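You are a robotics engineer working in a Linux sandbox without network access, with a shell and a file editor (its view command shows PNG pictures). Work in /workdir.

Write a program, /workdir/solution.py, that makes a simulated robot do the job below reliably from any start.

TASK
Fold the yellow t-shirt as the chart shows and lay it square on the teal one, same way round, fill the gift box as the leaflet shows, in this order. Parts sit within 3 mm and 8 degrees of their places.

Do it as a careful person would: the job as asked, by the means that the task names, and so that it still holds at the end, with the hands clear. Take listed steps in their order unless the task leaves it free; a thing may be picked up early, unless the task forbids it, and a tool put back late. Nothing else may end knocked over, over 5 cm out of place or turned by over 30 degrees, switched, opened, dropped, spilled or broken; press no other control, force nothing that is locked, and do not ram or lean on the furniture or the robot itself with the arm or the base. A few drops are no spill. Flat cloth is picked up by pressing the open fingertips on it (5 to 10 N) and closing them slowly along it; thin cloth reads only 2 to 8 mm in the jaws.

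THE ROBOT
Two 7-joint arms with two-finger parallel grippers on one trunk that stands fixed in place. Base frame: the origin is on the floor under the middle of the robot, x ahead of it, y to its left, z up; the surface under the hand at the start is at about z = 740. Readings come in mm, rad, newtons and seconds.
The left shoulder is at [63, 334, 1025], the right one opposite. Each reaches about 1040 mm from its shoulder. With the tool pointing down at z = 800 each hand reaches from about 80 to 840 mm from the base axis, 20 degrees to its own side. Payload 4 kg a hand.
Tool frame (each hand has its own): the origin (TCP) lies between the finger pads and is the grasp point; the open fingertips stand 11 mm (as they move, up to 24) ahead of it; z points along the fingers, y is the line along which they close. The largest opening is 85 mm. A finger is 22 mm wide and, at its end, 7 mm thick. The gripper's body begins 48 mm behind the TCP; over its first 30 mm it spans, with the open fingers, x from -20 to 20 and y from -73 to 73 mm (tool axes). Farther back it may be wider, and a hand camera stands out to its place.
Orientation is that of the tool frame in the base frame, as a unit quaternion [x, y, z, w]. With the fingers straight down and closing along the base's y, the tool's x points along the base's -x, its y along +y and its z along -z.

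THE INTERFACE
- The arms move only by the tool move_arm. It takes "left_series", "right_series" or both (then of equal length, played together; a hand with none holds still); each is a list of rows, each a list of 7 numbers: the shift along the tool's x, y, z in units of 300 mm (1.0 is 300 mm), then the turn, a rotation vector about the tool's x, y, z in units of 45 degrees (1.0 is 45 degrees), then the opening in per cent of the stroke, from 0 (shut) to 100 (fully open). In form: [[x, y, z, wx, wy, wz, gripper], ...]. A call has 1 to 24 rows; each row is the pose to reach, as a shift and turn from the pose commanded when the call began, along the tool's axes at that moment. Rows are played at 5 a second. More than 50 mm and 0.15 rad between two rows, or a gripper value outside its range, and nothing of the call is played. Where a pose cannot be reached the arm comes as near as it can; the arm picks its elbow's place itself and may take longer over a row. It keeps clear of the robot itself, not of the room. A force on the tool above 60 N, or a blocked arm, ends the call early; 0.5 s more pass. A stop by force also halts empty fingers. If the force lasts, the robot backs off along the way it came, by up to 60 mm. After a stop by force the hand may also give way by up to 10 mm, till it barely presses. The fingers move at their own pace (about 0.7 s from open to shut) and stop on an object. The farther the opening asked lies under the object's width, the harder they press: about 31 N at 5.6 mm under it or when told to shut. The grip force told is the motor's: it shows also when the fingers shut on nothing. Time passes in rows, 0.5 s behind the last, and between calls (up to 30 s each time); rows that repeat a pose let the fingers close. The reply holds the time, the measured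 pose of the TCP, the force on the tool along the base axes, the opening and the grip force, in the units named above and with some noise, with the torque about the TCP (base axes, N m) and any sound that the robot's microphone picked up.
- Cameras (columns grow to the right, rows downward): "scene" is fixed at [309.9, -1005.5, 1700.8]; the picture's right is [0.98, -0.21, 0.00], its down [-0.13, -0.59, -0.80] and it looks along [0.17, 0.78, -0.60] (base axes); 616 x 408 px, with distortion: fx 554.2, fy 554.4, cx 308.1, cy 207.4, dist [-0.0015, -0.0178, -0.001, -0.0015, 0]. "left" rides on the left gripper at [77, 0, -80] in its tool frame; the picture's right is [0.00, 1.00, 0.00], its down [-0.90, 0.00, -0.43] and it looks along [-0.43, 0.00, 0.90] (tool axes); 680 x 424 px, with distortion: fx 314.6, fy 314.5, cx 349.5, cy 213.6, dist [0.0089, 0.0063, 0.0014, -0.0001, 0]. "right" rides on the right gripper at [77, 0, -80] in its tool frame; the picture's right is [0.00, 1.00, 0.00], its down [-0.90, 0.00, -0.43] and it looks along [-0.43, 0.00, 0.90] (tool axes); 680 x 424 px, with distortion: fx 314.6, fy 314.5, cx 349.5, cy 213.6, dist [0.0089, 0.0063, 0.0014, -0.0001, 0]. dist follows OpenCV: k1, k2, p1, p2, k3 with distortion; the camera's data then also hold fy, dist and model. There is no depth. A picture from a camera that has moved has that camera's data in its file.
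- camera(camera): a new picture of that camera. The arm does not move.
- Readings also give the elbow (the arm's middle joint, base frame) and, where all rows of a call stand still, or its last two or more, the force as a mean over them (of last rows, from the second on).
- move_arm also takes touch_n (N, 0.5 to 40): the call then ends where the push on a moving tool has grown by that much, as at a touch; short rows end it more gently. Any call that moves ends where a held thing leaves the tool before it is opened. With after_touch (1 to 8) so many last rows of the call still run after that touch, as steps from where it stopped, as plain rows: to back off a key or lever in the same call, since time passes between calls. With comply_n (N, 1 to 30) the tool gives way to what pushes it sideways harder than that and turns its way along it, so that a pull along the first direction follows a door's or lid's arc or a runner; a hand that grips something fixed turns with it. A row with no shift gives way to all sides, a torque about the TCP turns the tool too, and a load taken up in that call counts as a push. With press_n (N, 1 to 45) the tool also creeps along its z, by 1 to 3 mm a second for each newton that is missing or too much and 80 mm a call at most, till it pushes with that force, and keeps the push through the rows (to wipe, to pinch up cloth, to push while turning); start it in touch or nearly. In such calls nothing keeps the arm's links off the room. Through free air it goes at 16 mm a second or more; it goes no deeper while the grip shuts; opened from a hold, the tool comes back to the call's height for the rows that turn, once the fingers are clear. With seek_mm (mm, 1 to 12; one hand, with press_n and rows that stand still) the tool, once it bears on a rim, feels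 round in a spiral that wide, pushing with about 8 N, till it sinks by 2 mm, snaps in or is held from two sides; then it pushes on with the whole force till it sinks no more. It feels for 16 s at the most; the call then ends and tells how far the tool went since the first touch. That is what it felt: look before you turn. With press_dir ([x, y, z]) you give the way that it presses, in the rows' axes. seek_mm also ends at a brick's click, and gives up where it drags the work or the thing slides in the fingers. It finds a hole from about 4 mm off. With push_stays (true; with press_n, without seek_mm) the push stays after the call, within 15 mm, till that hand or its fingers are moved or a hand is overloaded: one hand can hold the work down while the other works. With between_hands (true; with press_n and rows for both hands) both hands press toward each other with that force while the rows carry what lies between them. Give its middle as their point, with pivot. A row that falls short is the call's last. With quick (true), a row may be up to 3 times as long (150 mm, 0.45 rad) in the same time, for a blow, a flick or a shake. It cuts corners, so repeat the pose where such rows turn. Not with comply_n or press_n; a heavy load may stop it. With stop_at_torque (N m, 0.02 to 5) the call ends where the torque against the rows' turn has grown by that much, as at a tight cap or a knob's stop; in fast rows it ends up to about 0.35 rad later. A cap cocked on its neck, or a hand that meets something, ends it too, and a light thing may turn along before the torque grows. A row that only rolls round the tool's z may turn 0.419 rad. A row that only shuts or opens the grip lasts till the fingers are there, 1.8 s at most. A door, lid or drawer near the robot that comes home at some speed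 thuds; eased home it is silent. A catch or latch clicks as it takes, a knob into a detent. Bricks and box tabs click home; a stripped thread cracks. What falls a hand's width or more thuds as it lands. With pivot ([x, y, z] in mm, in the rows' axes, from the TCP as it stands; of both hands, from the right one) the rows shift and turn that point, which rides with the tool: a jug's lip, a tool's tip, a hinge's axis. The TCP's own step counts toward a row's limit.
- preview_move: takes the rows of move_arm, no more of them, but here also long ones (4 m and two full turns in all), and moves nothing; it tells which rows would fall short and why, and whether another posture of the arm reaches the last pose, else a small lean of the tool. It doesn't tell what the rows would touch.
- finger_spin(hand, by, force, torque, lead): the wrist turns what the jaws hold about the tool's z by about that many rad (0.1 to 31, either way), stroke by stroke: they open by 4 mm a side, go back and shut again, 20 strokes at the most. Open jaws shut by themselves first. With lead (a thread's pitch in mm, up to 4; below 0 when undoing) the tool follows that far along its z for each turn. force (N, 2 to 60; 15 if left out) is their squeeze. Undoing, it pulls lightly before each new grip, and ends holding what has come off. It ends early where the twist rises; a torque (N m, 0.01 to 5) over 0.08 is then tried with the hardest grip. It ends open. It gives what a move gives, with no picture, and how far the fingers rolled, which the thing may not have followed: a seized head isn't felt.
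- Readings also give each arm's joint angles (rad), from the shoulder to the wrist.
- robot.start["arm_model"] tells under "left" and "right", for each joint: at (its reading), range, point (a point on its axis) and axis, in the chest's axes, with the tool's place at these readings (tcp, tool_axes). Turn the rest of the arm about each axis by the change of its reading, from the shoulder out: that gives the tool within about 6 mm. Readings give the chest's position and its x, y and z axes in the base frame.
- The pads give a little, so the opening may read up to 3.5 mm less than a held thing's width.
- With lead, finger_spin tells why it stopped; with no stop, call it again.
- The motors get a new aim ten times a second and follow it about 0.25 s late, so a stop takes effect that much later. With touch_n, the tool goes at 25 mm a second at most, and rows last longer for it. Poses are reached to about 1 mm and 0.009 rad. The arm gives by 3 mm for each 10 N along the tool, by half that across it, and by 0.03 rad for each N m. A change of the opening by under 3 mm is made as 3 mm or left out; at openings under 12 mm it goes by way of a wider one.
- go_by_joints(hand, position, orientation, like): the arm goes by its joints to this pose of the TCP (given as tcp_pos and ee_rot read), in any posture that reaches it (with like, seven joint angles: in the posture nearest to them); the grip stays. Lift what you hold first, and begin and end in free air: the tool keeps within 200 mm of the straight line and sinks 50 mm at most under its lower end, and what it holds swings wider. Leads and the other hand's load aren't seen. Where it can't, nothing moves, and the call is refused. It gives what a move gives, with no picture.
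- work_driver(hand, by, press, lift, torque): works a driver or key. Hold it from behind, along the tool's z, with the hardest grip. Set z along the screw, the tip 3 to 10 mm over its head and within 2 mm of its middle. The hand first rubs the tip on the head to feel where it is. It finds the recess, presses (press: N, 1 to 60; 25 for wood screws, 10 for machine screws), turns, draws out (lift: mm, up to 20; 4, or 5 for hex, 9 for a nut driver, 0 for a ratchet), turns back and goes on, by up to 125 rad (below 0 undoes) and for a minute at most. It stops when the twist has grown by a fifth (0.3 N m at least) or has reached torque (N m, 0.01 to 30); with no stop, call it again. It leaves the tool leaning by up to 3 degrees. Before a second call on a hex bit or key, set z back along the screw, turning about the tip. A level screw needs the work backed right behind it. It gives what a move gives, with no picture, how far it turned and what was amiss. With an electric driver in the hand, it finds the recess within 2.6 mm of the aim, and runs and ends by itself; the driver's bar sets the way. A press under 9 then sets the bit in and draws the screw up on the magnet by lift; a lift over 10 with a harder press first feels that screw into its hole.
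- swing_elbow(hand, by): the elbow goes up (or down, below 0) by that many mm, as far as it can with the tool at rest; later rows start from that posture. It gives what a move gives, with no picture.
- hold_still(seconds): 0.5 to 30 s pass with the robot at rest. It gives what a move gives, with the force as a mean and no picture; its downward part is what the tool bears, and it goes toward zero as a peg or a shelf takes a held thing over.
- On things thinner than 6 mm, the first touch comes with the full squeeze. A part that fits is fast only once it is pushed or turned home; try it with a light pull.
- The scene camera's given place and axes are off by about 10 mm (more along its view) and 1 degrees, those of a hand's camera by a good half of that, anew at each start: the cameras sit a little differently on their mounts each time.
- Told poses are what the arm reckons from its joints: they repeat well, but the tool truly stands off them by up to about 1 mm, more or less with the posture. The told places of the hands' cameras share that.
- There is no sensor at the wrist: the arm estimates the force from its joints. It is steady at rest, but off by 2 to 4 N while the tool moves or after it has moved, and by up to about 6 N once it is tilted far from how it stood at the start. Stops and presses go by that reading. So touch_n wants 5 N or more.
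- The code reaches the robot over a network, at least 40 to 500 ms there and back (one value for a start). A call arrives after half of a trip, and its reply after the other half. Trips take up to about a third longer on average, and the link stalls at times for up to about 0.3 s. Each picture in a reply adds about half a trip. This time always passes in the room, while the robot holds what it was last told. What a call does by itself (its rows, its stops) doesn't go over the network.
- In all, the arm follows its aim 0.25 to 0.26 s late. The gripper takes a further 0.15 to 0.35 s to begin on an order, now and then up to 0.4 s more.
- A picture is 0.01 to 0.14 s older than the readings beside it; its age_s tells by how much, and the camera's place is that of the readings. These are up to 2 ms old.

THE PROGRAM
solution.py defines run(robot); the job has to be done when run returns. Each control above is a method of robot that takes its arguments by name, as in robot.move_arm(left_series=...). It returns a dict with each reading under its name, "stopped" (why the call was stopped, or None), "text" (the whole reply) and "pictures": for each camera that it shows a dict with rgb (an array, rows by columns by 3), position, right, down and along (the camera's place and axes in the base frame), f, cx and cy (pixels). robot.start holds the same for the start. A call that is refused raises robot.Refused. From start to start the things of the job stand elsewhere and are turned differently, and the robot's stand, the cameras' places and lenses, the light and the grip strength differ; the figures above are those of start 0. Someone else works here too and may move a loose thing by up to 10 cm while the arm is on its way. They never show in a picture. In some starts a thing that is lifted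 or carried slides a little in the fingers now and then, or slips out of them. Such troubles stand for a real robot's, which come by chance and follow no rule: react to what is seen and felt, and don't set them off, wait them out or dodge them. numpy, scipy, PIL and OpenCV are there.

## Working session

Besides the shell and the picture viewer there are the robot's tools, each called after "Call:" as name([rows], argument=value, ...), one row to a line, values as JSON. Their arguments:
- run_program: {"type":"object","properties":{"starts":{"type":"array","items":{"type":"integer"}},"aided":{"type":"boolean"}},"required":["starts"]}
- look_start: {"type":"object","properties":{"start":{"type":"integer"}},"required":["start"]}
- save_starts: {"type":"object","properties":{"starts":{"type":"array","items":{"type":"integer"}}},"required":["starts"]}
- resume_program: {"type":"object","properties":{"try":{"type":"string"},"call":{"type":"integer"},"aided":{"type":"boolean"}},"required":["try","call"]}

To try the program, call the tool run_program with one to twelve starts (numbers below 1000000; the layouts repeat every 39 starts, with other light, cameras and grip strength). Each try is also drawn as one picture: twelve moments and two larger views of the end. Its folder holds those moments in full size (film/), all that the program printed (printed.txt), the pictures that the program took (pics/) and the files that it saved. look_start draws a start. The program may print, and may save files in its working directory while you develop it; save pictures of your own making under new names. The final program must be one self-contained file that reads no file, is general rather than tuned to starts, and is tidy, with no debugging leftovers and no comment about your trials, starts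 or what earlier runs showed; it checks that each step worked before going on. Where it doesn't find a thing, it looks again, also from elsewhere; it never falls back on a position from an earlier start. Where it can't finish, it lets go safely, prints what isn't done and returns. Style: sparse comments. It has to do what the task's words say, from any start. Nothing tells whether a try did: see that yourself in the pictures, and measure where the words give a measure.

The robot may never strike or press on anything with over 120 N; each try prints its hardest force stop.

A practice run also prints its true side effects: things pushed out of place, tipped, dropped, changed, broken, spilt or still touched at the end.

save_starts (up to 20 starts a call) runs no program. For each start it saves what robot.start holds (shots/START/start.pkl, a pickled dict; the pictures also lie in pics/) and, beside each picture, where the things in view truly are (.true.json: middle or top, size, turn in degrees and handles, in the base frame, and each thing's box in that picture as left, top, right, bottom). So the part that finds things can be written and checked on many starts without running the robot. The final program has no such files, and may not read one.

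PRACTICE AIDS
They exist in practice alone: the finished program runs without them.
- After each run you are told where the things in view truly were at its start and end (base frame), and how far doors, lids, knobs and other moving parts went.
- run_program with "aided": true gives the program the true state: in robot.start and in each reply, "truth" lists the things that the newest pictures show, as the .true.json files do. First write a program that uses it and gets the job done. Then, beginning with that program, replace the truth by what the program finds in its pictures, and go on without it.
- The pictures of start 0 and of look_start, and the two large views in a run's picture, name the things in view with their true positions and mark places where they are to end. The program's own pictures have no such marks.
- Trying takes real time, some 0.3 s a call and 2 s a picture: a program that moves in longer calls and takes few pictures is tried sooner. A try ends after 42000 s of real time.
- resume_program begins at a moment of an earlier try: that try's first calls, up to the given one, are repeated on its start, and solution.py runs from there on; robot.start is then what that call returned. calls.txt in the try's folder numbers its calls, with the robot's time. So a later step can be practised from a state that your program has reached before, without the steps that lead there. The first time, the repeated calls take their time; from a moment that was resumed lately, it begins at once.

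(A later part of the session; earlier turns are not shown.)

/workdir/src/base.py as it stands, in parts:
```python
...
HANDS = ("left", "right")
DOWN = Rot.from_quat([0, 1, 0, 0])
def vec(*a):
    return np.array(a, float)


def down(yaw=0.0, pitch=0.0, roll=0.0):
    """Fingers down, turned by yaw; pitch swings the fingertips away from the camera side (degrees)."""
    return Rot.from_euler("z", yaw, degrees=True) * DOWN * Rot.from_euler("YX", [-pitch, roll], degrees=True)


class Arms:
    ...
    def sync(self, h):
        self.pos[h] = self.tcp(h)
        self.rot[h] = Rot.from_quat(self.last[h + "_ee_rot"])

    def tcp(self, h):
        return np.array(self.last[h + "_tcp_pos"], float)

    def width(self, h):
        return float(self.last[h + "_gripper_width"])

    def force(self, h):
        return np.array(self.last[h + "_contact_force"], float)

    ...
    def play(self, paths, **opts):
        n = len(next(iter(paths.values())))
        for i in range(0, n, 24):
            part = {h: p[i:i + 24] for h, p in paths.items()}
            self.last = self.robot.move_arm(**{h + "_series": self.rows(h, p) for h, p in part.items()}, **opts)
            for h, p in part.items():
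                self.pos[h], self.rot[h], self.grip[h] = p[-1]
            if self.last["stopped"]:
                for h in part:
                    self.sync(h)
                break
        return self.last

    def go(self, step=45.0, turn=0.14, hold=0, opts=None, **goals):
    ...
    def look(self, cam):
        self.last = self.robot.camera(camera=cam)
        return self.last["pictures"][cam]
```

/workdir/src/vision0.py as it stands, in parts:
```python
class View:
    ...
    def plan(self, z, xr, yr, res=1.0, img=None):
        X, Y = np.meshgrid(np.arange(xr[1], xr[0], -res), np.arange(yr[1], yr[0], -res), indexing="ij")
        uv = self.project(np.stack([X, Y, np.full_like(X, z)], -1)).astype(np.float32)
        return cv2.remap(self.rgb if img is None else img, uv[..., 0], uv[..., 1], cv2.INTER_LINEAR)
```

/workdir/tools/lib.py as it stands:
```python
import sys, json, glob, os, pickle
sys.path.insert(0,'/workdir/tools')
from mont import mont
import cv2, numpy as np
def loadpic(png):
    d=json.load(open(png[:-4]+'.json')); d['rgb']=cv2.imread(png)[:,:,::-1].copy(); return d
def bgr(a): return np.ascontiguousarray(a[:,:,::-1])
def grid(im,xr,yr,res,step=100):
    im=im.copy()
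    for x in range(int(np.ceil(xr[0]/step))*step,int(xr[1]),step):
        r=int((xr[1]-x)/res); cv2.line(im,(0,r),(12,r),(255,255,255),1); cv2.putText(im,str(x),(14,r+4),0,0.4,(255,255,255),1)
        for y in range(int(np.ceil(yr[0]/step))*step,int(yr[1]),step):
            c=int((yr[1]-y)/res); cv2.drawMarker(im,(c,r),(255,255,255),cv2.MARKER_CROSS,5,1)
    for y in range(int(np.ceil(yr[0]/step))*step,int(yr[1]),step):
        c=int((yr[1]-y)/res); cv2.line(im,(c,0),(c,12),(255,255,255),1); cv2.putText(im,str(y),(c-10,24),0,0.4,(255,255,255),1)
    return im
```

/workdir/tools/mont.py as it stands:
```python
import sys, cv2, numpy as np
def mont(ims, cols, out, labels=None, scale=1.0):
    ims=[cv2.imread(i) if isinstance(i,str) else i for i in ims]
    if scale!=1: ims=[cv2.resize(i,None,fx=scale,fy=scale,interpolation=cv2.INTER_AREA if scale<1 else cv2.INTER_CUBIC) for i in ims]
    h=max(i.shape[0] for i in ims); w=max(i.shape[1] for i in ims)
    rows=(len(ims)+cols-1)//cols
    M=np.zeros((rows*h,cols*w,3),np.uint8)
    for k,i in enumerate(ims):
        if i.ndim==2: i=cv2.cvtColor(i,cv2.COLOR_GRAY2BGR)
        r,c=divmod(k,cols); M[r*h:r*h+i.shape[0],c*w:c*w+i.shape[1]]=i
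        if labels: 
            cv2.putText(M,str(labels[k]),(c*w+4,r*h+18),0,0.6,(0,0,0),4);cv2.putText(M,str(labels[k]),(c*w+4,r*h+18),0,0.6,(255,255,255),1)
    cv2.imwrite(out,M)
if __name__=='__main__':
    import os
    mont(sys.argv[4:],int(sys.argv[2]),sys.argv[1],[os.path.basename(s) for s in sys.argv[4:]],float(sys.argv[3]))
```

View /workdir/view/a.png

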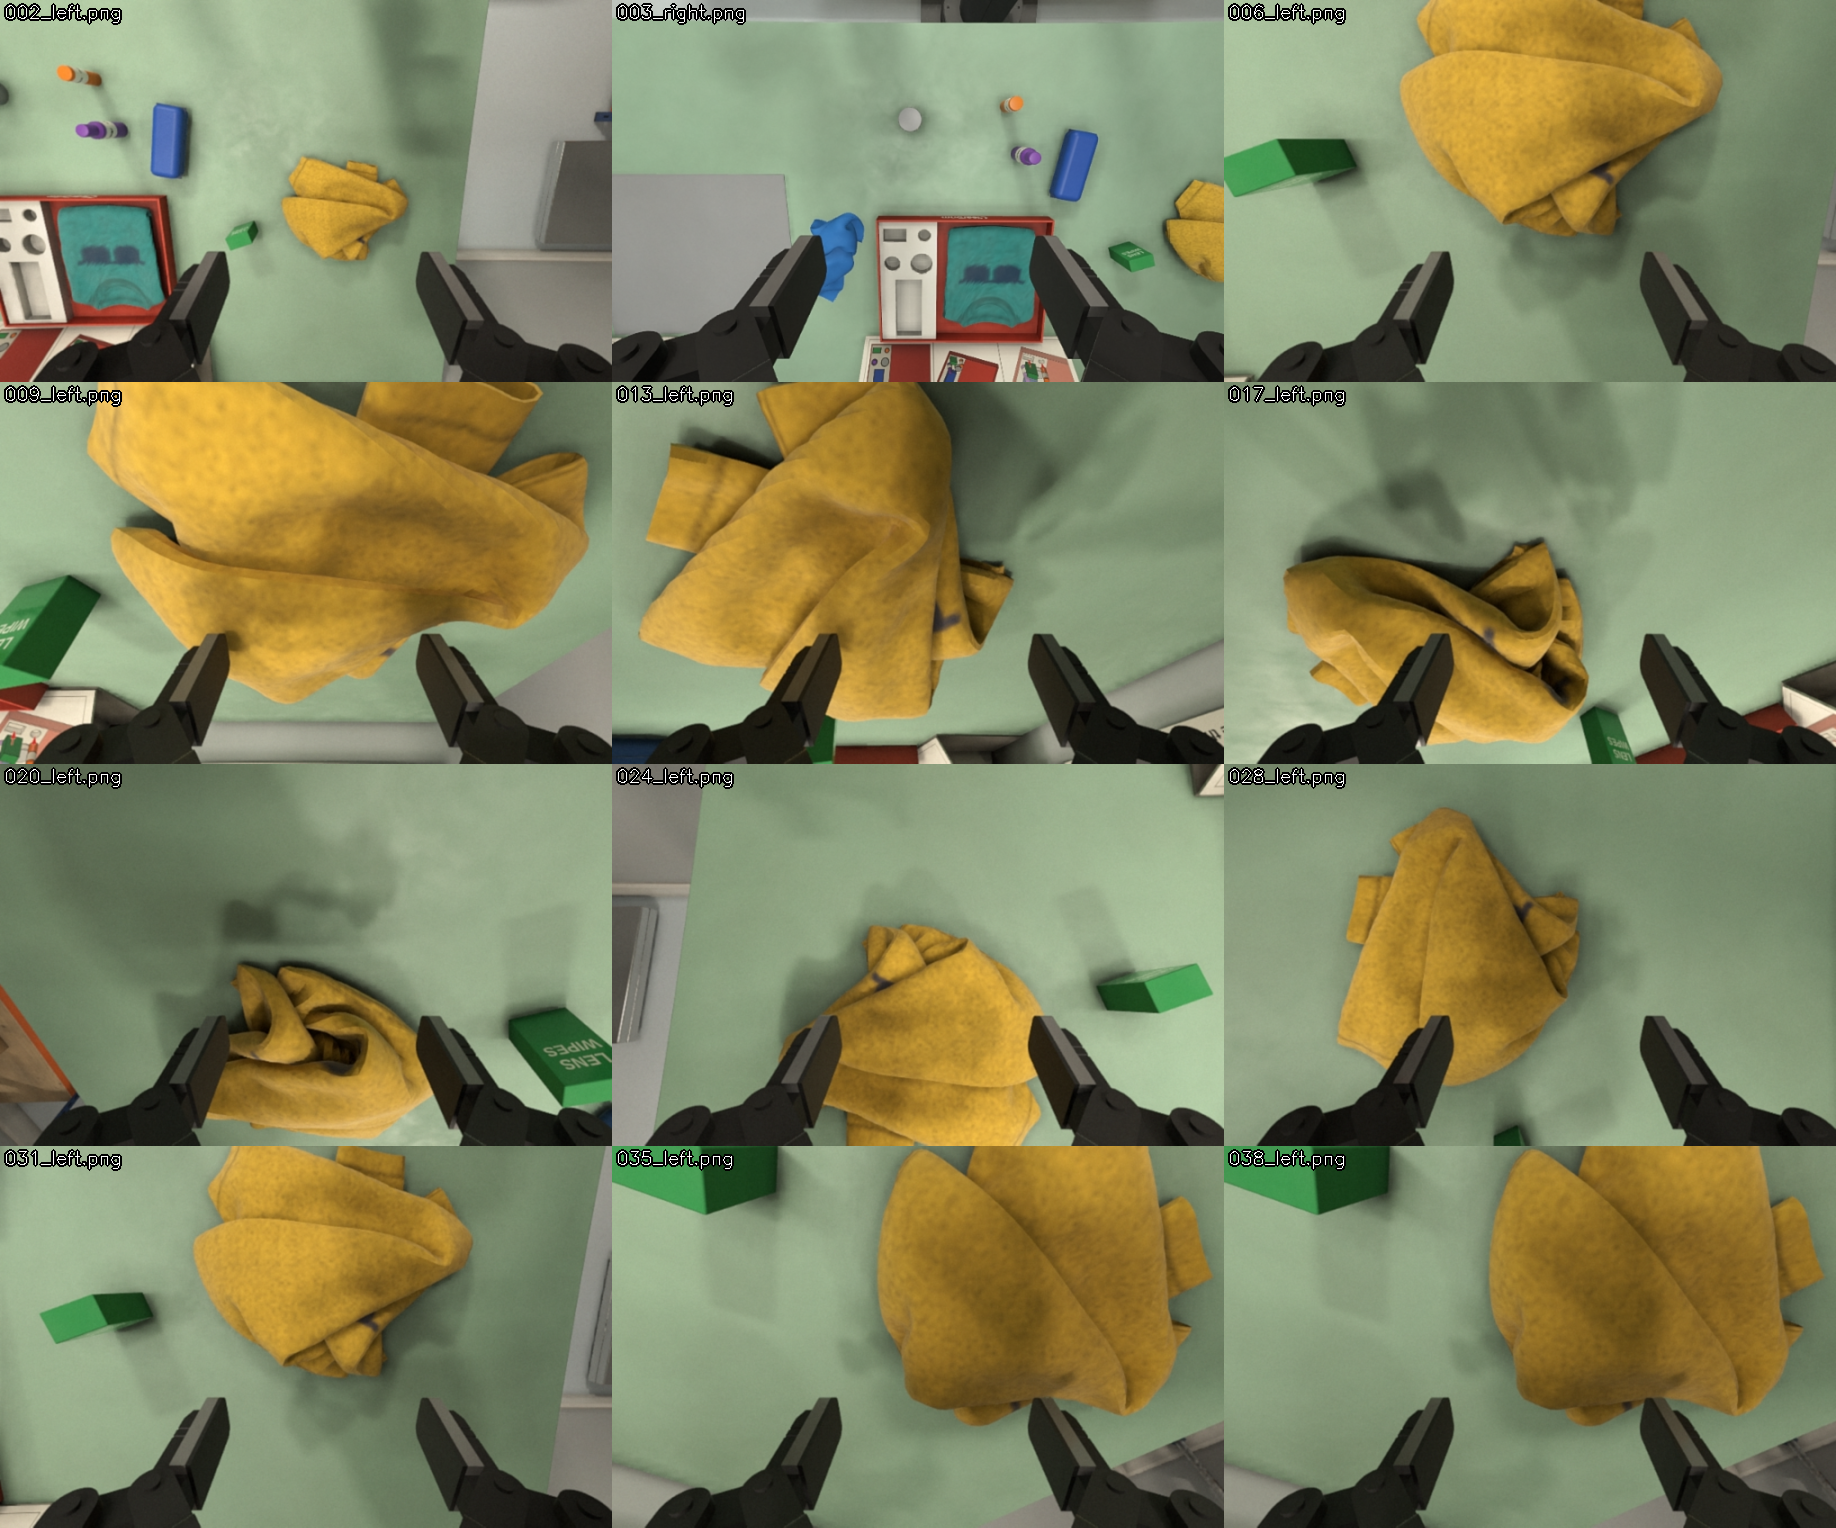

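```bash
cd /workdir; cat > src/kin.py <<'E'


class Chain:
    """Kinematics of one arm, from the model that the robot tells."""

    def __init__(self, start, hand):
        m = start["arm_model"][hand]
        axes = np.array(start["chest axes"], float).T
        origin = np.array(start["chest position"], float)
        self.zero = np.array(m["at"], float)
        self.lo, self.hi = np.array(m["range"], float).T
        self.point = np.array(m["point"], float) @ axes.T + origin
        self.axis = np.array(m["axis"], float) @ axes.T
        self.axis /= np.linalg.norm(self.axis, axis=1, keepdims=True)
        self.tip = axes @ np.array(m["tcp"], float) + origin
        self.tool = axes @ np.array(m["tool_axes"], float).T

    def forward(self, q):
        R, t = np.eye(3), np.zeros(3)
        points, axes = np.empty((7, 3)), np.empty((7, 3))
        for i in range(7):
            points[i], axes[i] = R @ self.point[i] + t, R @ self.axis[i]
            S = cv2.Rodrigues(self.axis[i] * (q[i] - self.zero[i]))[0]
            t = t + R @ (self.point[i] - S @ self.point[i])
            R = R @ S
        return R @ self.tip + t, R @ self.tool, points, axes

    def solve(self, pos, rot, q, margin=0.05, rounds=40):
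        """Joint angles near q for this pose, and what is left of the error (mm, with 300 mm a radian)."""
        q, goal = np.array(q, float), rot.as_matrix()
        lo, hi = self.lo + margin, self.hi - margin
        lo[3] = 0.25
        for _ in range(rounds):
            p, R, points, axes = self.forward(q)
            e = np.r_[pos - p, 300 * cv2.Rodrigues(goal @ R.T)[0].ravel()]
            left = np.linalg.norm(e)
            if left < 0.5:
                break
            J = np.r_[np.cross(axes, p - points).T, 300 * axes.T]
            e *= min(1, 80 / left)
            for _ in range(3):
                dq = J.T @ np.linalg.solve(J @ J.T + 100 * np.eye(6), e)
                stuck = ((q <= lo) & (dq < 0)) | ((q >= hi) & (dq > 0))
                if not stuck.any():
                    break
                J[:, stuck] = 0
            q = np.clip(q + dq, lo, hi)
        return q, left
E
cat > tools/t1.py <<'E'
from lib import *
exec(open('src/base.py').read()+open('src/vision0.py').read()+open('src/kin.py').read())
xr,yr=(100,1050),(-600,700)
a=View(loadpic('runs/005_start0/pics/002_left.png')).plan(740,xr,yr,1.3)
b=View(loadpic('runs/005_start0/pics/003_right.png')).plan(740,xr,yr,1.3)
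c=View(loadpic('shots/0/pics/000_scene.png')).plan(740,xr,yr,1.3)
d=View(loadpic('shots/4/pics/000_scene.png')).plan(740,xr,yr,1.3)
mont([grid(bgr(i),xr,yr,1.3) for i in (a,b,c,d)],2,'view/a.png')
for i in range(39):
    s=pickle.load(open(f'shots/{i}/start.pkl','rb'))
    print(i,s['chest position'],s['left_tcp_pos'],s['right_tcp_pos'],np.round(s['left_joint angles'],1),np.round(s['right_joint angles'],1),[round(s['pictures'][c]['f']) for c in ('left','right','scene')],s['pictures']['left']['rgb'].shape[:2],np.round(s['pictures']['left']['position']-np.array(s['left_tcp_pos'])),np.round(s['pictures']['left']['along'],2))
E
python3 tools/t1.py
```

```text
0 [0.0, 0.2, 1024.9] [531.7, 310.8, 1034.7] [441.6, -127.3, 1051.2] [ 0.7  0.5  1.1  1.4 -0.5  1.5 -2.8] [ 0.   0.4 -0.6  1.5  0.2  1.4  2.4] [315, 315, 554] (424, 680) [-77.   1.  80.] [ 0.43  0.   -0.9 ]
1 [0.2, -0.1, 1024.7] [421.9, 183.0, 1073.3] [506.9, -197.4, 1020.6] [ 0.1  0.2 -0.4  1.5  0.1  1.4  2.7] [-0.3  0.5 -0.9  1.4  0.4  1.4  2.5] [315, 315, 445] (424, 680) [-77.   1.  80.] [ 0.43  0.   -0.9 ]
2 [-0.0, -0.0, 1024.7] [525.6, 138.4, 1015.4] [478.5, -257.5, 1001.3] [-0.   0.6 -0.8  1.3  0.4  1.4  2.4] [-0.6  0.6 -1.2  1.6  0.6  1.4  2.4] [315, 315, 480] (424, 680) [-77.   1.  80.] [ 0.43 -0.   -0.9 ]
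3 [0.1, 0.1, 1024.8] [520.3, 155.1, 1014.7] [432.7, -330.1, 1080.2] [-0.1  0.6 -0.7  1.3  0.4  1.4  2.5] [ 2.1 -0.6  1.4  1.6  0.6  1.6  2.5] [315, 315, 554] (424, 680) [-77.   1.  80.] [ 0.43  0.   -0.9 ]
4 [0.0, -0.0, 1024.7] [497.3, 219.8, 1045.9] [501.3, -209.1, 1016.6] [-0.1  0.4 -0.5  1.4  0.2  1.4  2.7] [-0.3  0.5 -0.9  1.5  0.4  1.4  2.5] [315, 315, 323] (424, 680) [-77.   1.  80.] [ 0.43 -0.   -0.9 ]
5 [0.0, -0.0, 1024.8] [454.0, 72.1, 1076.3] [454.5, -299.1, 1068.0] [ 0.4  0.4 -0.3  1.3  0.1  1.5  2.5] [-0.8  0.6 -1.5  1.5  0.6  1.6  2.5] [315, 315, 554] (424, 680) [-77.   2.  80.] [ 0.43 -0.   -0.9 ]
6 [0.0, 0.0, 1024.9] [440.2, 132.0, 1063.7] [486.3, -240.7, 1065.5] [ 0.   0.4 -0.7  1.4  0.2  1.4  2.4] [-0.5  0.5 -1.2  1.4  0.5  1.5  2.5] [315, 315, 439] (424, 680) [-77.   1.  80.] [ 0.43  0.   -0.9 ]
7 [0.0, 0.0, 1025.0] [437.9, 140.8, 1067.3] [469.6, -273.2, 1005.0] [ 0.1  0.3 -0.5  1.5  0.2  1.4  2.5] [-0.7  0.7 -1.4  1.6  0.7  1.4  2.3] [315, 315, 412] (424, 680) [-77.   1.  80.] [ 0.43  0.   -0.9 ]
8 [-0.0, 0.1, 1024.5] [419.7, 187.7, 1100.1] [519.9, -158.2, 1006.0] [ 0.   0.2 -0.4  1.5  0.1  1.5  2.7] [-0.1  0.6 -0.7  1.4  0.4  1.3  2.5] [315, 315, 450] (424, 680) [-77.   1.  80.] [ 0.43  0.   -0.9 ]
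9 [0.2, 0.1, 1024.9] [469.7, 274.0, 1098.5] [433.3, -153.6, 1073.0] [-0.6  0.4 -1.2  1.4  0.4  1.6  2.6] [-0.1  0.3 -0.7  1.5  0.2  1.4  2.5] [315, 315, 520] (424, 680) [-77.   1.  80.] [ 0.43 -0.   -0.9 ]
10 [0.1, 0.2, 1024.9] [524.7, 293.4, 994.1] [440.4, -132.3, 1061.5] [-0.6  0.7 -1.1  1.5  0.6  1.4  2.5] [ 0.   0.4 -0.6  1.4  0.2  1.4  2.5] [315, 315, 554] (424, 680) [-77.   1.  80.] [ 0.43  0.   -0.9 ]
11 [-0.1, 0.0, 1024.8] [515.2, 172.3, 1019.9] [467.3, -278.5, 1020.4] [-0.1  0.5 -0.7  1.4  0.3  1.4  2.5] [-0.7  0.7 -1.5  1.6  0.7  1.5  2.3] [315, 315, 304] (424, 680) [-77.   1.  80.] [ 0.43 -0.   -0.9 ]
12 [-0.0, -0.0, 1024.8] [376.4, -2.6, 1052.1] [424.3, -340.7, 1090.3] [ 0.8  0.4 -0.1  1.4  0.   1.4  2.3] [ 2.1 -0.7  1.3  1.6  0.6  1.7  2.4] [315, 315, 554] (424, 680) [-77.   1.  80.] [ 0.43 -0.   -0.9 ]
13 [-0.1, 0.1, 1024.7] [419.9, 187.2, 1075.3] [497.0, -220.5, 1039.4] [-0.1  0.2 -0.6  1.5  0.1  1.4  2.6] [-0.4  0.6 -1.1  1.4  0.5  1.4  2.5] [315, 315, 527] (424, 680) [-77.   2.  80.] [ 0.43  0.   -0.9 ]
14 [0.2, 0.0, 1024.7] [502.0, 208.2, 1048.2] [428.3, -167.8, 1068.4] [-0.1  0.4 -0.5  1.4  0.2  1.4  2.7] [-0.2  0.3 -0.8  1.5  0.2  1.4  2.5] [315, 315, 432] (424, 680) [-77.   1.  80.] [ 0.43  0.   -0.9 ]
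15 [0.1, -0.0, 1024.6] [464.4, 282.1, 1036.0] [452.3, -82.4, 1040.3] [ 2.4 -0.8  1.4  1.6  0.8  1.6  2.2] [ 0.3  0.4 -0.4  1.4  0.2  1.4  2.4] [315, 315, 554] (424, 680) [-77.   1.  80.] [ 0.43  0.   -0.9 ]
16 [-0.1, -0.2, 1024.8] [502.0, 209.2, 1021.3] [430.1, -162.7, 1084.7] [-0.4  0.7 -1.2  1.4  0.6  1.5  2.3] [-0.2  0.3 -0.8  1.4  0.2  1.5  2.5] [315, 315, 554] (424, 680) [-77.   1.  80.] [ 0.43  0.   -0.9 ]
17 [0.1, -0.1, 1025.0] [483.4, 247.8, 1069.9] [497.6, -219.5, 1054.4] [-0.1  0.3 -0.4  1.4  0.1  1.4  2.8] [-0.4  0.6 -1.1  1.4  0.5  1.5  2.5] [315, 315, 554] (424, 680) [-77.   2.  80.] [ 0.43 -0.   -0.9 ]
18 [0.0, 0.0, 1024.8] [501.2, 209.6, 1041.7] [495.3, -223.7, 1031.8] [-0.4  0.6 -1.2  1.4  0.6  1.5  2.4] [-0.3  0.5 -0.9  1.5  0.4  1.4  2.5] [315, 315, 554] (424, 680) [-77.   1.  80.] [ 0.43  0.   -0.9 ]
19 [0.1, 0.0, 1024.7] [509.5, 188.9, 1026.6] [550.2, -380.6, 1029.5] [-0.1  0.5 -0.6  1.4  0.3  1.4  2.6] [ 0.4  0.6  0.9  1.3 -0.4  1.4 -2.7] [315, 315, 427] (424, 680) [-77.   1.  80.] [ 0.43  0.   -0.9 ]
20 [-0.1, 0.0, 1024.9] [501.3, 208.3, 1025.6] [425.8, -173.8, 1080.0] [-0.1  0.4 -0.6  1.4  0.3  1.3  2.6] [-0.2  0.3 -0.8  1.5  0.2  1.4  2.5] [315, 315, 488] (424, 680) [-77.   2.  80.] [ 0.43 -0.   -0.9 ]
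21 [0.0, 0.1, 1024.8] [507.2, 194.0, 1023.8] [480.3, -255.3, 1069.4] [-0.2  0.5 -0.8  1.4  0.4  1.4  2.5] [-0.6  0.6 -1.4  1.4  0.6  1.6  2.4] [315, 315, 517] (424, 680) [-77.   1.  80.] [ 0.43 -0.   -0.9 ]
22 [-0.2, 0.1, 1024.8] [415.9, 196.0, 1076.3] [407.4, -214.4, 1089.2] [-0.5  0.4 -1.2  1.6  0.3  1.4  2.4] [-0.4  0.2 -0.9  1.6  0.2  1.4  2.6] [315, 315, 318] (424, 680) [-77.   2.  80.] [ 0.43 -0.   -0.9 ]
23 [0.1, -0.1, 1024.9] [502.4, 207.5, 1019.8] [509.2, -191.0, 1018.5] [-0.3  0.5 -0.9  1.4  0.4  1.4  2.5] [-0.2  0.6 -0.9  1.4  0.4  1.4  2.5] [315, 315, 505] (424, 680) [-77.   1.  80.] [ 0.43 -0.   -0.9 ]
24 [0.1, 0.1, 1024.9] [441.4, 130.4, 1057.8] [412.5, -203.7, 1093.4] [ 0.1  0.3 -0.5  1.5  0.2  1.4  2.5] [-0.5  0.3 -1.1  1.5  0.3  1.5  2.5] [315, 315, 357] (424, 680) [-77.   1.  80.] [ 0.43 -0.   -0.9 ]
25 [-0.0, 0.0, 1024.8] [529.6, 123.6, 1003.1] [426.3, -337.5, 1080.0] [ 0.1  0.6 -0.6  1.3  0.3  1.4  2.5] [ 2.1 -0.7  1.4  1.6  0.6  1.7  2.4] [315, 315, 419] (424, 680) [-77.   1.  80.] [ 0.43 -0.   -0.9 ]
26 [-0.1, 0.1, 1024.8] [444.5, 117.0, 1081.0] [421.3, -184.8, 1073.7] [ 0.1  0.4 -0.5  1.4  0.2  1.5  2.5] [-0.4  0.3 -1.   1.5  0.3  1.4  2.5] [315, 315, 445] (424, 680) [-77.   1.  80.] [ 0.43 -0.   -0.9 ]
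27 [0.1, 0.1, 1024.9] [438.3, 138.6, 1088.9] [476.9, -260.3, 1066.5] [ 0.1  0.3 -0.5  1.4  0.1  1.5  2.5] [-0.6  0.6 -1.4  1.4  0.6  1.6  2.4] [315, 315, 418] (424, 680) [-77.   1.  80.] [ 0.43  0.   -0.9 ]
28 [0.0, -0.0, 1024.6] [506.2, 197.5, 1021.2] [417.4, -192.5, 1077.6] [-0.1  0.5 -0.7  1.4  0.3  1.3  2.6] [-0.3  0.3 -0.9  1.5  0.2  1.4  2.6] [315, 315, 554] (424, 680) [-77.   1.  80.] [ 0.43 -0.   -0.9 ]
29 [-0.2, 0.1, 1024.8] [482.5, 248.7, 1076.3] [535.7, -90.4, 1005.6] [-0.4  0.4 -0.9  1.4  0.3  1.5  2.6] [ 0.2  0.6 -0.6  1.2  0.3  1.4  2.4] [315, 315, 554] (424, 680) [-77.   2.  80.] [ 0.43 -0.   -0.9 ]
30 [0.1, -0.0, 1024.9] [428.7, 166.6, 1095.2] [528.0, -126.2, 1023.8] [-0.1  0.3 -0.7  1.4  0.2  1.5  2.6] [ 0.   0.6 -0.7  1.2  0.3  1.4  2.5] [315, 315, 427] (424, 680) [-77.   1.  80.] [ 0.43  0.   -0.9 ]
31 [0.0, 0.0, 1024.9] [484.6, 246.4, 1009.3] [499.8, -212.5, 1029.5] [-0.2  0.4 -0.5  1.6  0.2  1.2  2.8] [-0.3  0.5 -0.9  1.4  0.4  1.4  2.5] [315, 315, 443] (424, 680) [-77.   1.  80.] [ 0.43 -0.   -0.9 ]
32 [-0.0, 0.0, 1024.7] [416.4, 195.1, 1101.3] [435.1, -147.7, 1050.1] [ 0.1  0.2 -0.3  1.5  0.1  1.5  2.7] [-0.   0.3 -0.7  1.5  0.2  1.4  2.5] [315, 315, 423] (424, 680) [-77.   1.  80.] [ 0.43  0.   -0.9 ]
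33 [-0.1, 0.2, 1024.8] [440.7, 132.1, 1052.7] [516.6, -362.0, 1046.6] [-0.   0.4 -0.8  1.5  0.3  1.4  2.4] [ 0.6  0.5  1.1  1.4 -0.4  1.5 -2.7] [315, 315, 518] (424, 680) [-77.   1.  80.] [ 0.43  0.   -0.9 ]
34 [-0.1, -0.1, 1024.8] [486.1, 243.2, 1013.3] [497.1, -219.8, 1033.2] [-0.2  0.4 -0.5  1.6  0.2  1.3  2.8] [-0.4  0.6 -1.1  1.4  0.5  1.4  2.4] [315, 315, 554] (424, 680) [-77.   1.  80.] [ 0.43 -0.   -0.9 ]
35 [0.1, -0.1, 1024.6] [451.8, 84.9, 1040.3] [424.7, -339.1, 1077.3] [ 0.3  0.4 -0.4  1.4  0.2  1.4  2.5] [ 2.1 -0.7  1.4  1.6  0.7  1.6  2.4] [315, 315, 368] (424, 680) [-77.   1.  80.] [ 0.43  0.   -0.9 ]
36 [-0.1, 0.0, 1024.8] [507.2, 195.4, 1006.8] [506.0, -197.5, 1047.3] [-0.3  0.6 -0.9  1.4  0.4  1.3  2.5] [-0.2  0.5 -0.9  1.4  0.4  1.4  2.5] [315, 315, 554] (424, 680) [-77.   1.  80.] [ 0.43  0.   -0.9 ]
37 [0.1, 0.1, 1025.0] [444.7, 116.7, 1080.0] [479.3, -256.1, 1000.3] [ 0.2  0.3 -0.5  1.4  0.2  1.5  2.5] [-0.6  0.6 -1.2  1.6  0.6  1.4  2.4] [315, 315, 457] (424, 680) [-77.   1.  80.] [ 0.43 -0.   -0.9 ]
38 [-0.1, 0.1, 1024.9] [507.1, 195.3, 1021.5] [445.8, -311.6, 1049.5] [-0.1  0.5 -0.6  1.4  0.3  1.3  2.6] [-0.9  0.6 -1.6  1.6  0.7  1.5  2.4] [315, 315, 422] (424, 680) [-77.   2.  80.] [ 0.43 -0.   -0.9 ]
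```

View /workdir/view/a.png

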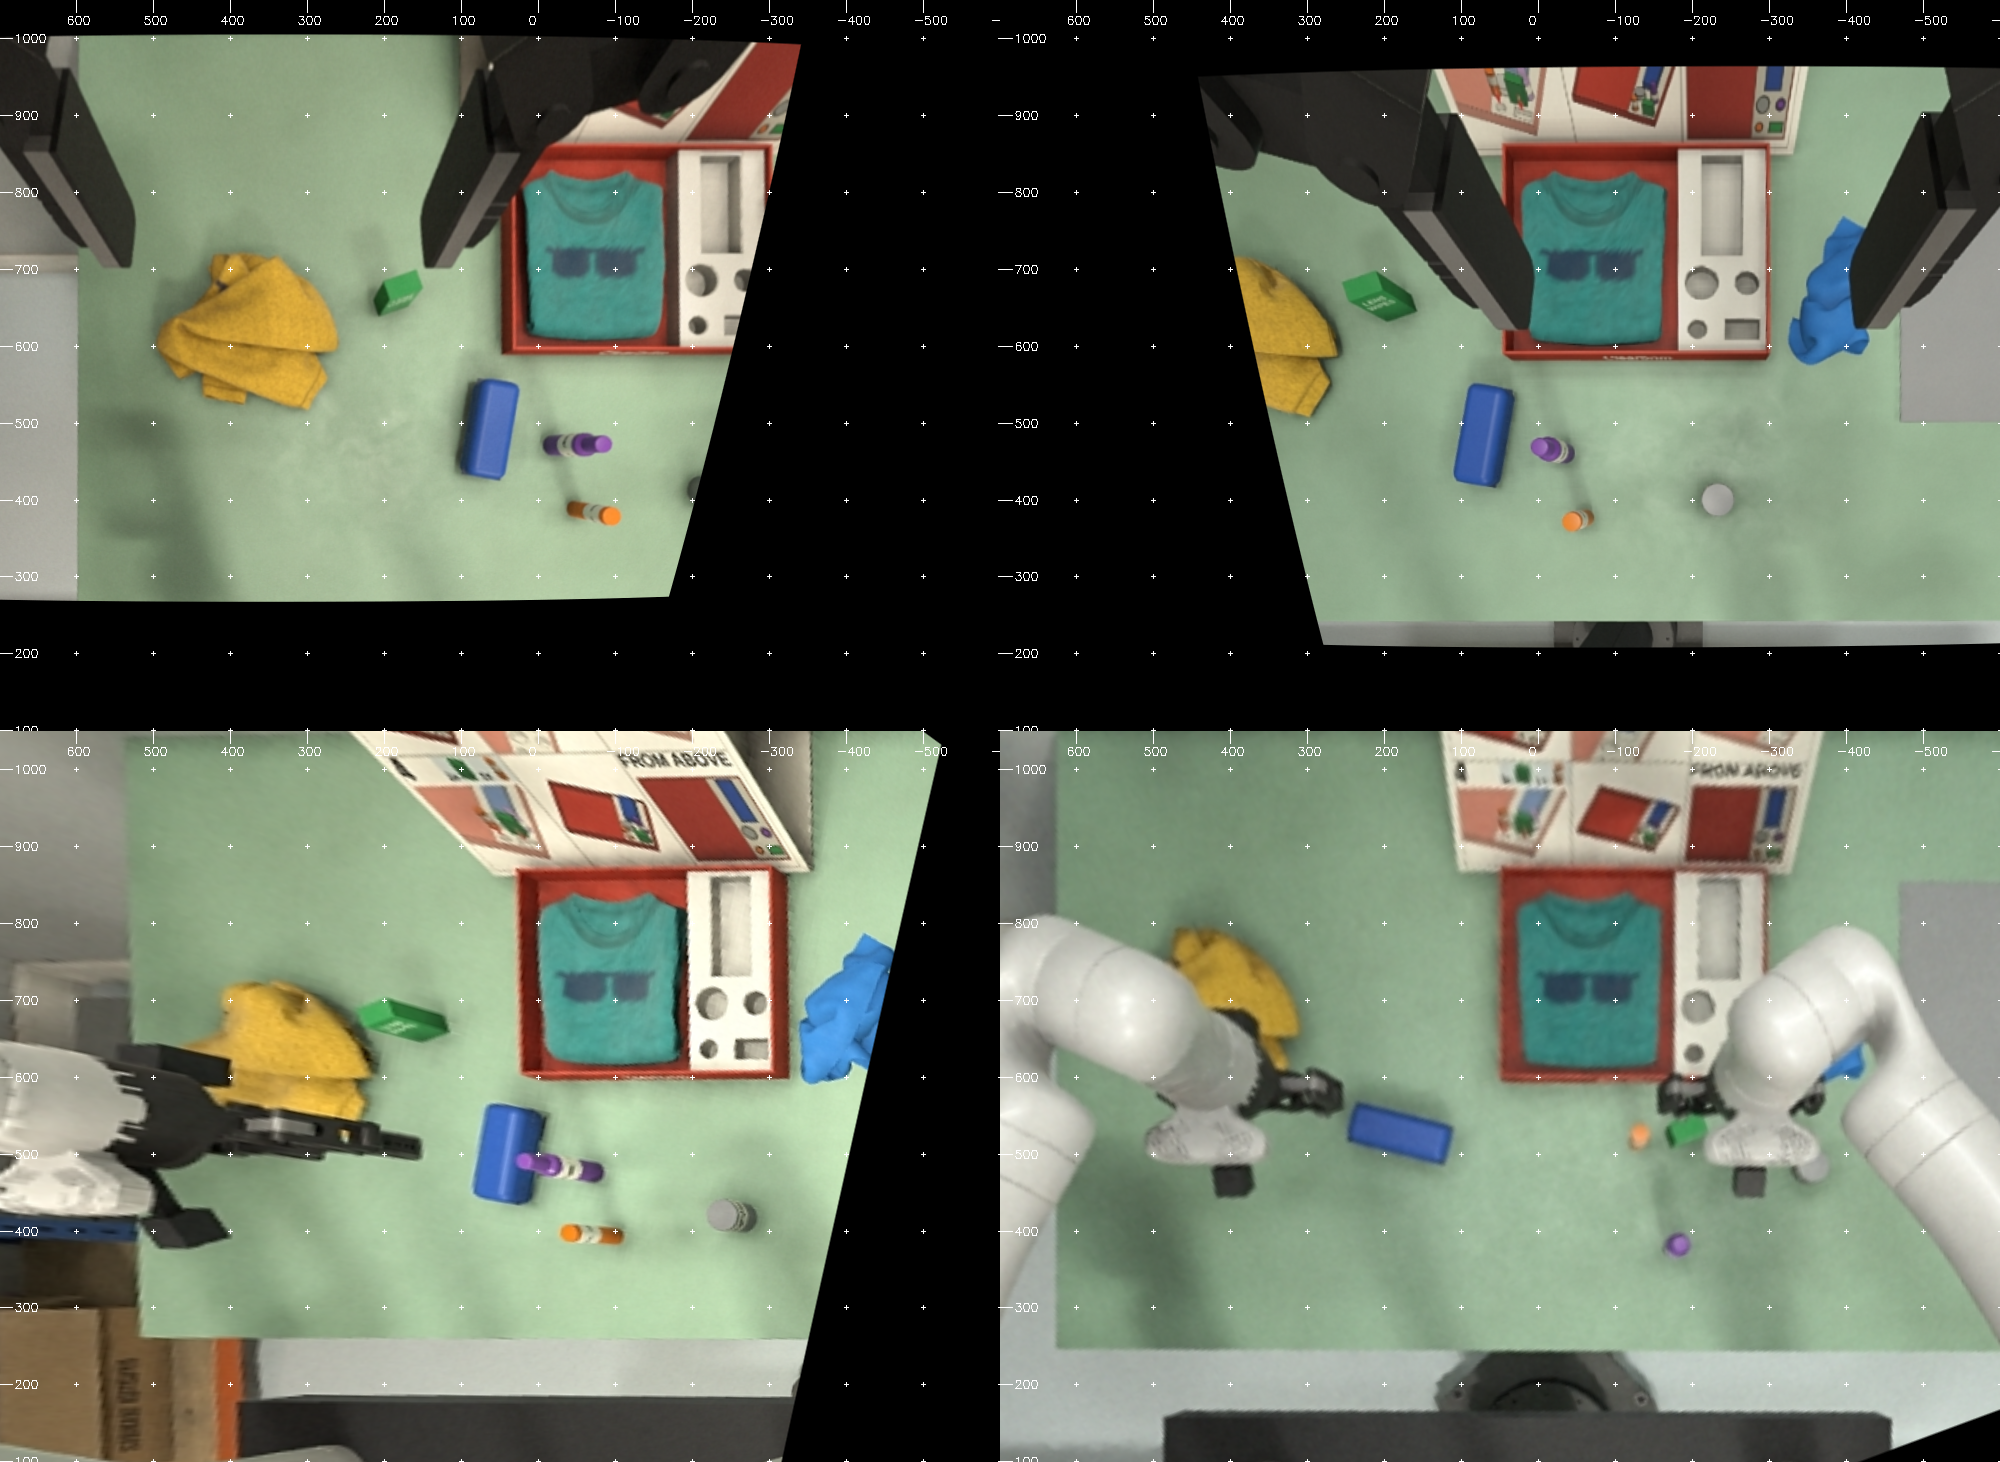

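```bash
cd /workdir; python3 - <<'E'
s=open('src/base.py').read()
s=s.replace('''def down(yaw=0.0, pitch=0.0, roll=0.0):
    """Fingers down, turned by yaw; pitch swings the fingertips away from the camera side (degrees)."""
    return Rot.from_euler("z", yaw, degrees=True) * DOWN * Rot.from_euler("YX", [-pitch, roll], degrees=True)
''','''def down(yaw=0.0, lean=0.0, toward=0.0):
    """Fingers down with the camera on the side yaw, then leant so that the tips swing toward that bearing (degrees)."""
    t = math.radians(toward)
    return Rot.from_rotvec(math.radians(lean) * vec(math.sin(t), -math.cos(t), 0)) * Rot.from_euler("zx", [-yaw, 180], degrees=True)
''')
s=s.replace('''            if self.last["stopped"]:
''','''            if self.last["stopped"] or "out of reach" in self.last["text"]:
                print("SHORT", self.last["stopped"], [l for l in self.last["text"].split("\\n") if "out of reach" in l])
''')
s=s.replace('''        self.last = self.robot.camera(camera=cam)
        return self.last["pictures"][cam]
''','''        r = self.robot.camera(camera=cam)
        for t in r.get("truth", []):
            if t["name"] == "yellow t-shirt":
                self.truth = t
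        return View(r["pictures"][cam])

    def jump(self, h, pos, rot, like):
        self.last = self.robot.go_by_joints(hand=h, position=[float(v) for v in pos], orientation=[float(v) for v in rot.as_quat()], like=[float(v) for v in like])
        self.pos[h], self.rot[h] = np.array(pos, float), rot
        print('jump', h, self.tcp(h), pos, self.last[h + "_joint angles"], self.last['stopped'], self.last['time_s'])
''')
open('src/base.py','w').write(s)
E
cat > tools/t2.py <<'E'
from lib import *
exec(open('src/base.py').read()+open('src/vision0.py').read()+open('src/kin.py').read())
s=pickle.load(open(f'shots/0/start.pkl','rb'))
print(down(0).as_matrix().round(2), down(90).as_matrix().round(2), down(0,30,0).as_matrix().round(2))
for h in HANDS:
    c=Chain(s,h)
    for q in ([0,0,0,0,0,0,0],[0,0.5,0,1.4,0,1.24,0],[0.5,0.5,0,1.4,0,1.24,0]):
        p,R,pts,ax=c.forward(np.array(q,float)); print(h,p.round(),R.round(2).tolist(),pts.round().tolist())
E
python3 tools/t2.py
```

```text
[[ 1.  0.  0.]
 [ 0. -1. -0.]
 [ 0.  0. -1.]] [[ 0.  1.  0.]
 [ 1. -0. -0.]
 [-0.  0. -1.]] [[ 0.87 -0.    0.5 ]
 [ 0.   -1.   -0.  ]
 [ 0.5   0.   -0.87]]
left [  60.  329. 2070.] [[-1.0, -0.0, 0.0], [0.0, -1.0, -0.0], [0.0, -0.0, 1.0]] [[60.0, 330.0, 897.0], [60.0, 336.0, 1025.0], [60.0, 342.0, 1235.0], [60.0, 336.0, 1446.0], [60.0, 329.0, 1654.0], [60.0, 329.0, 1760.0], [60.0, 329.0, 1927.0]]
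left [560. 329. 983.] [[1.0, -0.0, 0.0], [-0.0, -1.0, -0.0], [0.0, 0.0, -1.0]] [[60.0, 330.0, 897.0], [60.0, 336.0, 1025.0], [161.0, 342.0, 1210.0], [262.0, 336.0, 1394.0], [459.0, 329.0, 1327.0], [559.0, 329.0, 1292.0], [560.0, 329.0, 1125.0]]
left [498.  89. 983.] [[0.88, -0.48, 0.0], [-0.48, -0.88, -0.0], [0.0, 0.0, -1.0]] [[60.0, 330.0, 897.0], [63.0, 335.0, 1025.0], [154.0, 292.0, 1210.0], [240.0, 238.0, 1394.0], [410.0, 138.0, 1327.0], [498.0, 90.0, 1292.0], [498.0, 89.0, 1125.0]]
right [  60. -328. 2070.] [[-1.0, -0.0, 0.0], [0.0, -1.0, -0.0], [0.0, -0.0, 1.0]] [[60.0, -330.0, 897.0], [60.0, -335.0, 1025.0], [60.0, -342.0, 1235.0], [60.0, -335.0, 1446.0], [60.0, -329.0, 1654.0], [60.0, -329.0, 1760.0], [60.0, -328.0, 1927.0]]
right [ 560. -329.  983.] [[1.0, -0.0, 0.0], [-0.0, -1.0, -0.0], [0.0, 0.0, -1.0]] [[60.0, -330.0, 897.0], [60.0, -335.0, 1025.0], [161.0, -342.0, 1210.0], [262.0, -335.0, 1394.0], [459.0, -329.0, 1327.0], [559.0, -329.0, 1292.0], [559.0, -329.0, 1125.0]]
right [498. -89. 983.] [[0.88, 0.48, 0.0], [0.48, -0.88, 0.0], [0.0, 0.0, -1.0]] [[60.0, -330.0, 897.0], [63.0, -335.0, 1025.0], [154.0, -292.0, 1210.0], [240.0, -238.0, 1394.0], [410.0, -138.0, 1327.0], [498.0, -90.0, 1292.0], [498.0, -89.0, 1125.0]]
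```

```bash
cd /workdir; cat >> src/base.py <<'E'

    def ready(self, h, pos, rot):
        ch = Chain(self.robot.start, h)
        s = 1 if h == "left" else -1
        az = math.atan2(pos[1] - 330 * s, pos[0] - 60)
        q, e = ch.solve(np.array(pos, float), rot, [-s * az, 0.5, 0, 1.4, 0, 1.24, 0], rounds=80)
        self.jump(h, pos, rot, q)


def aim(eye, target, up=(0, 0, 1)):
    """Tool pose that puts the hand's camera at eye, looking at target."""
    eye = np.array(eye, float)
    a = np.array(target, float) - eye
    a /= np.linalg.norm(a)
    r = np.cross(a, up)
    r /= np.linalg.norm(r)
    cam = np.array([r, np.cross(a, r), a]).T
    mount = np.array([[0, 1, 0], [-0.903, 0, -0.43], [-0.43, 0, 0.903]]).T
    rot = Rot.from_matrix(cam @ mount.T)
    return eye - rot.apply([77, 0, -80]), rot
E
cat > src/exp3.py <<'E'

def run(robot):
    A = Arms(robot)
    T0=time.time()
    def rep(tag,h='left'):
        t=[t for t in A.last.get('truth',[]) if t['name']=='yellow t-shirt']
        print(tag,'real',round(time.time()-T0,1),'sim',A.last['time_s'],A.last['stopped'],A.tcp(h),A.force(h),A.width(h),A.last[h+'_grasp_force'],[(x['own_corners'],x['neck'],x['lies_open']) for x in t])
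    A.ready('left',[535,405,1000],down(0))
    A.ready('right',*aim([400,-100,1100],[500,350,900]))
    rep('ready')
    A.look('left')
    A.go(left=([535,405,790],down(-10),40)); rep('down')
    A.look('left')
    A.go(left=([535,405,745],None),opts=dict(touch_n=6)); rep('touch')
    print(A.last['text'])
    p=A.pos['left']; r=A.rot['left']
    A.play({'left':[(p,r,g) for g in [40,40,35,30,25,20,15,10,5,0,0,0]]},press_n=7); rep('shut')
    print(A.last['text'])
    A.sync('left')
    A.look('left')
    A.go(left=([535,405,900],None),step=30); rep('lift')
    A.look('left');A.look('right')
    A.go(left=([600,380,1380],down(0,80,0)),step=40); rep('lift')
    A.last=robot.hold_still(seconds=1); rep('still')
    A.look('left');A.look('right');A.look('scene'); rep('end')
E
cat src/base.py src/vision0.py src/kin.py src/exp3.py > solution.py
```

```text
(no output)
```

Call:
run_program(starts=[0], aided=true)

```text
start 0: the program crashed; ended at 9 s after 2 calls; force stops 0; side effects: none; picture: runs/006_start0/film.png
truly, at the start (base frame, mm): yellow t-shirt middle [623.0, 363.0, 761.0], its own corners (two of the hem, then the upper outer ends) [[588.0, 358.0, 751.0], [614.0, 366.0, 741.0], [649.0, 314.0, 741.0], [543.0, 419.0, 741.0]], the middle of its top edge [657.0, 413.0, 743.0], 22% lying open; small glasses case middle [489.0, 62.0, 759.0], turned 80.0 degrees; strap tin middle [408.0, -231.0, 757.0], turned 86.0 degrees; lens mist bottle middle [468.0, -32.0, 783.0], turned -149.0 degrees; sun stick middle [384.0, -60.0, 771.0], turned 2.0 degrees; wipes box middle [658.0, 183.0, 770.0], turned -71.0 degrees; folded teal t-shirt middle [717.0, -75.0, 754.0], turned -90.0 degrees; gift box middle [720.0, -130.0, 754.0], turned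 -90.0 degrees
truly, at the end (base frame, mm): yellow t-shirt middle [623.0, 363.0, 761.0], its own corners (two of the hem, then the upper outer ends) [[588.0, 358.0, 751.0], [614.0, 366.0, 741.0], [649.0, 314.0, 741.0], [543.0, 419.0, 741.0]], the middle of its top edge [657.0, 413.0, 743.0], 22% lying open; small glasses case middle [489.0, 62.0, 759.0], turned 80.0 degrees; strap tin middle [408.0, -231.0, 757.0], turned 86.0 degrees; lens mist bottle middle [468.0, -32.0, 783.0], turned -149.0 degrees; sun stick middle [384.0, -60.0, 771.0], turned 2.0 degrees; wipes box middle [658.0, 183.0, 770.0], turned -71.0 degrees; folded teal t-shirt middle [717.0, -75.0, 754.0], turned -90.0 degrees; gift box middle [720.0, -130.0, 754.0], turned -90.0 degrees
jump left [ 535.1  405.  1000.2] [535, 405, 1000] [-0.175, 0.449, -0.023, 1.428, 0.009, 1.269, 0.15] None 9.1
Traceback (most recent call last):
  File "solution.py", line 198, in run
    A.ready('right',*aim([400,-100,1100],[500,350,900]))
    ~~~~~~~^^^^^^^^^^^^^^^^^^^^^^^^^^^^^^^^^^^^^^^^^^^^^
  File "solution.py", line 94, in ready
    self.jump(h, pos, rot, q)
    ~~~~~~~~~^^^^^^^^^^^^^^^^
  File "solution.py", line 85, in jump
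    self.last = self.robot.go_by_joints(hand=h, position=[float(v) for v in pos], orientation=[float(v) for v in rot.as_quat()], like=[float(v) for v in like])
                ~~~~~~~~~~~~~~~~~~~~~~~^^^^^^^^^^^^^^^^^^^^^^^^^^^^^^^^^^^^^^^^^^^^^^^^^^^^^^^^^^^^^^^^^^^^^^^^^^^^^^^^^^^^^^^^^^^^^^^^^^^^^^^^^^^^^^^^^^^^^^^^
Refused: it found no way there; nothing moved
```

```bash
cd /workdir; sed -i "s/    A.ready('right',\*aim(\[400,-100,1100\],\[500,350,900\]))/    A.ready('right',[520,-200,1050],down(0)); A.go(right=([600,-100,1100],down(90,40,90)))/" src/exp3.py
sed -i "s/    A.go(left=(\[600,380,1380\],down(0,80,0)),step=40); rep('lift')/    A.go(left=([600,380,1380],down(0,80,0)),right=([650,-50,1100],down(60,100,80)),step=40); rep('lift')/" src/exp3.py
cat src/base.py src/vision0.py src/kin.py src/exp3.py > solution.py
```

```text
(no output)
```

Call:
run_program(starts=[0], aided=true)

```text
start 0: the program ran to its end; ended at 38 s after 17 calls; force stops 0; side effects: gb tee is still touched; picture: runs/007_start0/film.png
truly, at the start (base frame, mm): yellow t-shirt middle [623.0, 363.0, 761.0], its own corners (two of the hem, then the upper outer ends) [[588.0, 358.0, 751.0], [614.0, 366.0, 741.0], [649.0, 314.0, 741.0], [543.0, 419.0, 741.0]], the middle of its top edge [657.0, 413.0, 743.0], 22% lying open; small glasses case middle [489.0, 62.0, 759.0], turned 80.0 degrees; strap tin middle [408.0, -231.0, 757.0], turned 86.0 degrees; lens mist bottle middle [468.0, -32.0, 783.0], turned -149.0 degrees; sun stick middle [384.0, -60.0, 771.0], turned 2.0 degrees; wipes box middle [658.0, 183.0, 770.0], turned -71.0 degrees; folded teal t-shirt middle [717.0, -75.0, 754.0], turned -90.0 degrees; gift box middle [720.0, -130.0, 754.0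], turned -90.0 degrees
truly, at the end (base frame, mm): yellow t-shirt middle [644.0, 387.0, 1160.0], its own corners (two of the hem, then the upper outer ends) [[695.0, 353.0, 1109.0], [632.0, 441.0, 953.0], [663.0, 407.0, 957.0], [633.0, 385.0, 1369.0]], the middle of its top edge [704.0, 321.0, 1168.0], 12% lying open; strap tin middle [408.0, -231.0, 757.0], turned 86.0 degrees; wipes box middle [658.0, 183.0, 770.0], turned -71.0 degrees; folded teal t-shirt middle [717.0, -75.0, 754.0], turned -90.0 degrees; gift box middle [720.0, -130.0, 754.0], turned -90.0 degrees; gift box leaflet middle [951.0, -120.0, 873.0], turned -90.0 degrees

right_ee_rot: [0.665, 0.663, 0.242, -0.243]
right_contact_force: [-1.3, -2.0, -1.9]
right_torque: [0.13, -0.3, 0.14]
right_gripper_width: 85.3
right_grasp_force: 0.0
right_joint angles: [-0.173, 0.62, -0.45, 1.11, -0.443, 1.342, 1.461]
right_elbow: [296.9, -378.0, 1369.0]
left joints allow a turn about the tool's z of: [3.665, -4.363]
chest position: [0.0, 0.2, 1024.9]
chest axes: [[1.0, 0.0, 0.0], [0.0, 1.0, 0.0], [0.0, 0.0, 1.0]]
stopped in row 1 (left hand): the force on the tool changed by as much as was asked; the commanded pose now lies on the row's line, as far along as the tool got
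shut real 114.8 sim 30.0 None [536.3 405.2 768.1] [2.4 0.1 6.5] 6.1 19.8 [([[588.0, 358.0, 750.0], [614.0, 366.0, 741.0], [649.0, 314.0, 741.0], [540.0, 408.0, 740.0]], [656.0, 413.0, 743.0], 0.22)]
time_s: 30.0
left_tcp_pos: [536.3, 405.2, 768.1]
left_ee_rot: [0.996, -0.085, 0.003, -0.002]
left_contact_force: [2.4, 0.1, 6.5]
left_mean force: [1.87, 0.34, 6.9]
left_torque: [-0.12, 0.3, 0.0]
left_gripper_width: 6.1
left_grasp_force: 19.8
left_joint angles: [-0.188, 0.766, -0.047, 1.731, 0.056, 0.641, 0.281]
left_elbow: [345.1, 390.0, 1327.9]
right_tcp_pos: [599.9, -100.7, 1100.4]
right_ee_rot: [0.665, 0.663, 0.242, -0.243]
right_contact_force: [-1.3, -1.9, -1.8]
right_mean force: [-1.25, -1.92, -1.82]
right_torque: [0.12, -0.3, 0.15]
right_gripper_width: 85.3
right_grasp_force: 0.0
right_joint angles: [-0.173, 0.62, -0.45, 1.11, -0.443, 1.342, 1.461]
right_elbow: [296.9, -378.0, 1369.0]
left joints allow a turn about the tool's z of: [3.665, -4.363]
chest position: [-0.1, 0.1, 1024.9]
chest axes: [[1.0, 0.0, 0.0001], [0.0, 1.0, 0.0001], [-0.0001, -0.0001, 1.0]]
lift real 145.3 sim 32.0 None [534.7 405.5 897.4] [ 1.6  0.7 -1.1] 5.4 19.3 [([[571.0, 377.0, 744.0], [611.0, 375.0, 742.0], [649.0, 314.0, 741.0], [539.0, 408.0, 864.0]], [647.0, 416.0, 744.0], 0.2)]
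lift real 202.2 sim 35.7 None [ 602.4  381.8 1376.9] [-1.6  0.3 -0.9] 4.8 30.8 [([[706.0, 383.0, 1108.0], [603.0, 447.0, 954.0], [655.0, 377.0, 960.0], [633.0, 385.0, 1370.0]], [731.0, 368.0, 1171.0], 0.13)]
still real 223.7 sim 37.4 None [ 602.7  381.9 1376.5] [-1.4  0.7 -1.5] 4.8 30.4 [([[696.0, 353.0, 1109.0], [640.0, 427.0, 952.0], [660.0, 394.0, 956.0], [633.0, 385.0, 1369.0]], [709.0, 326.0, 1168.0], 0.12)]
end real 232.1 sim 37.4 None [ 602.7  381.9 1376.5] [-1.4  0.7 -1.5] 4.8 30.4 [([[696.0, 353.0, 1109.0], [640.0, 427.0, 952.0], [660.0, 394.0, 956.0], [633.0, 385.0, 1369.0]], [709.0, 326.0, 1168.0], 0.12)]
```

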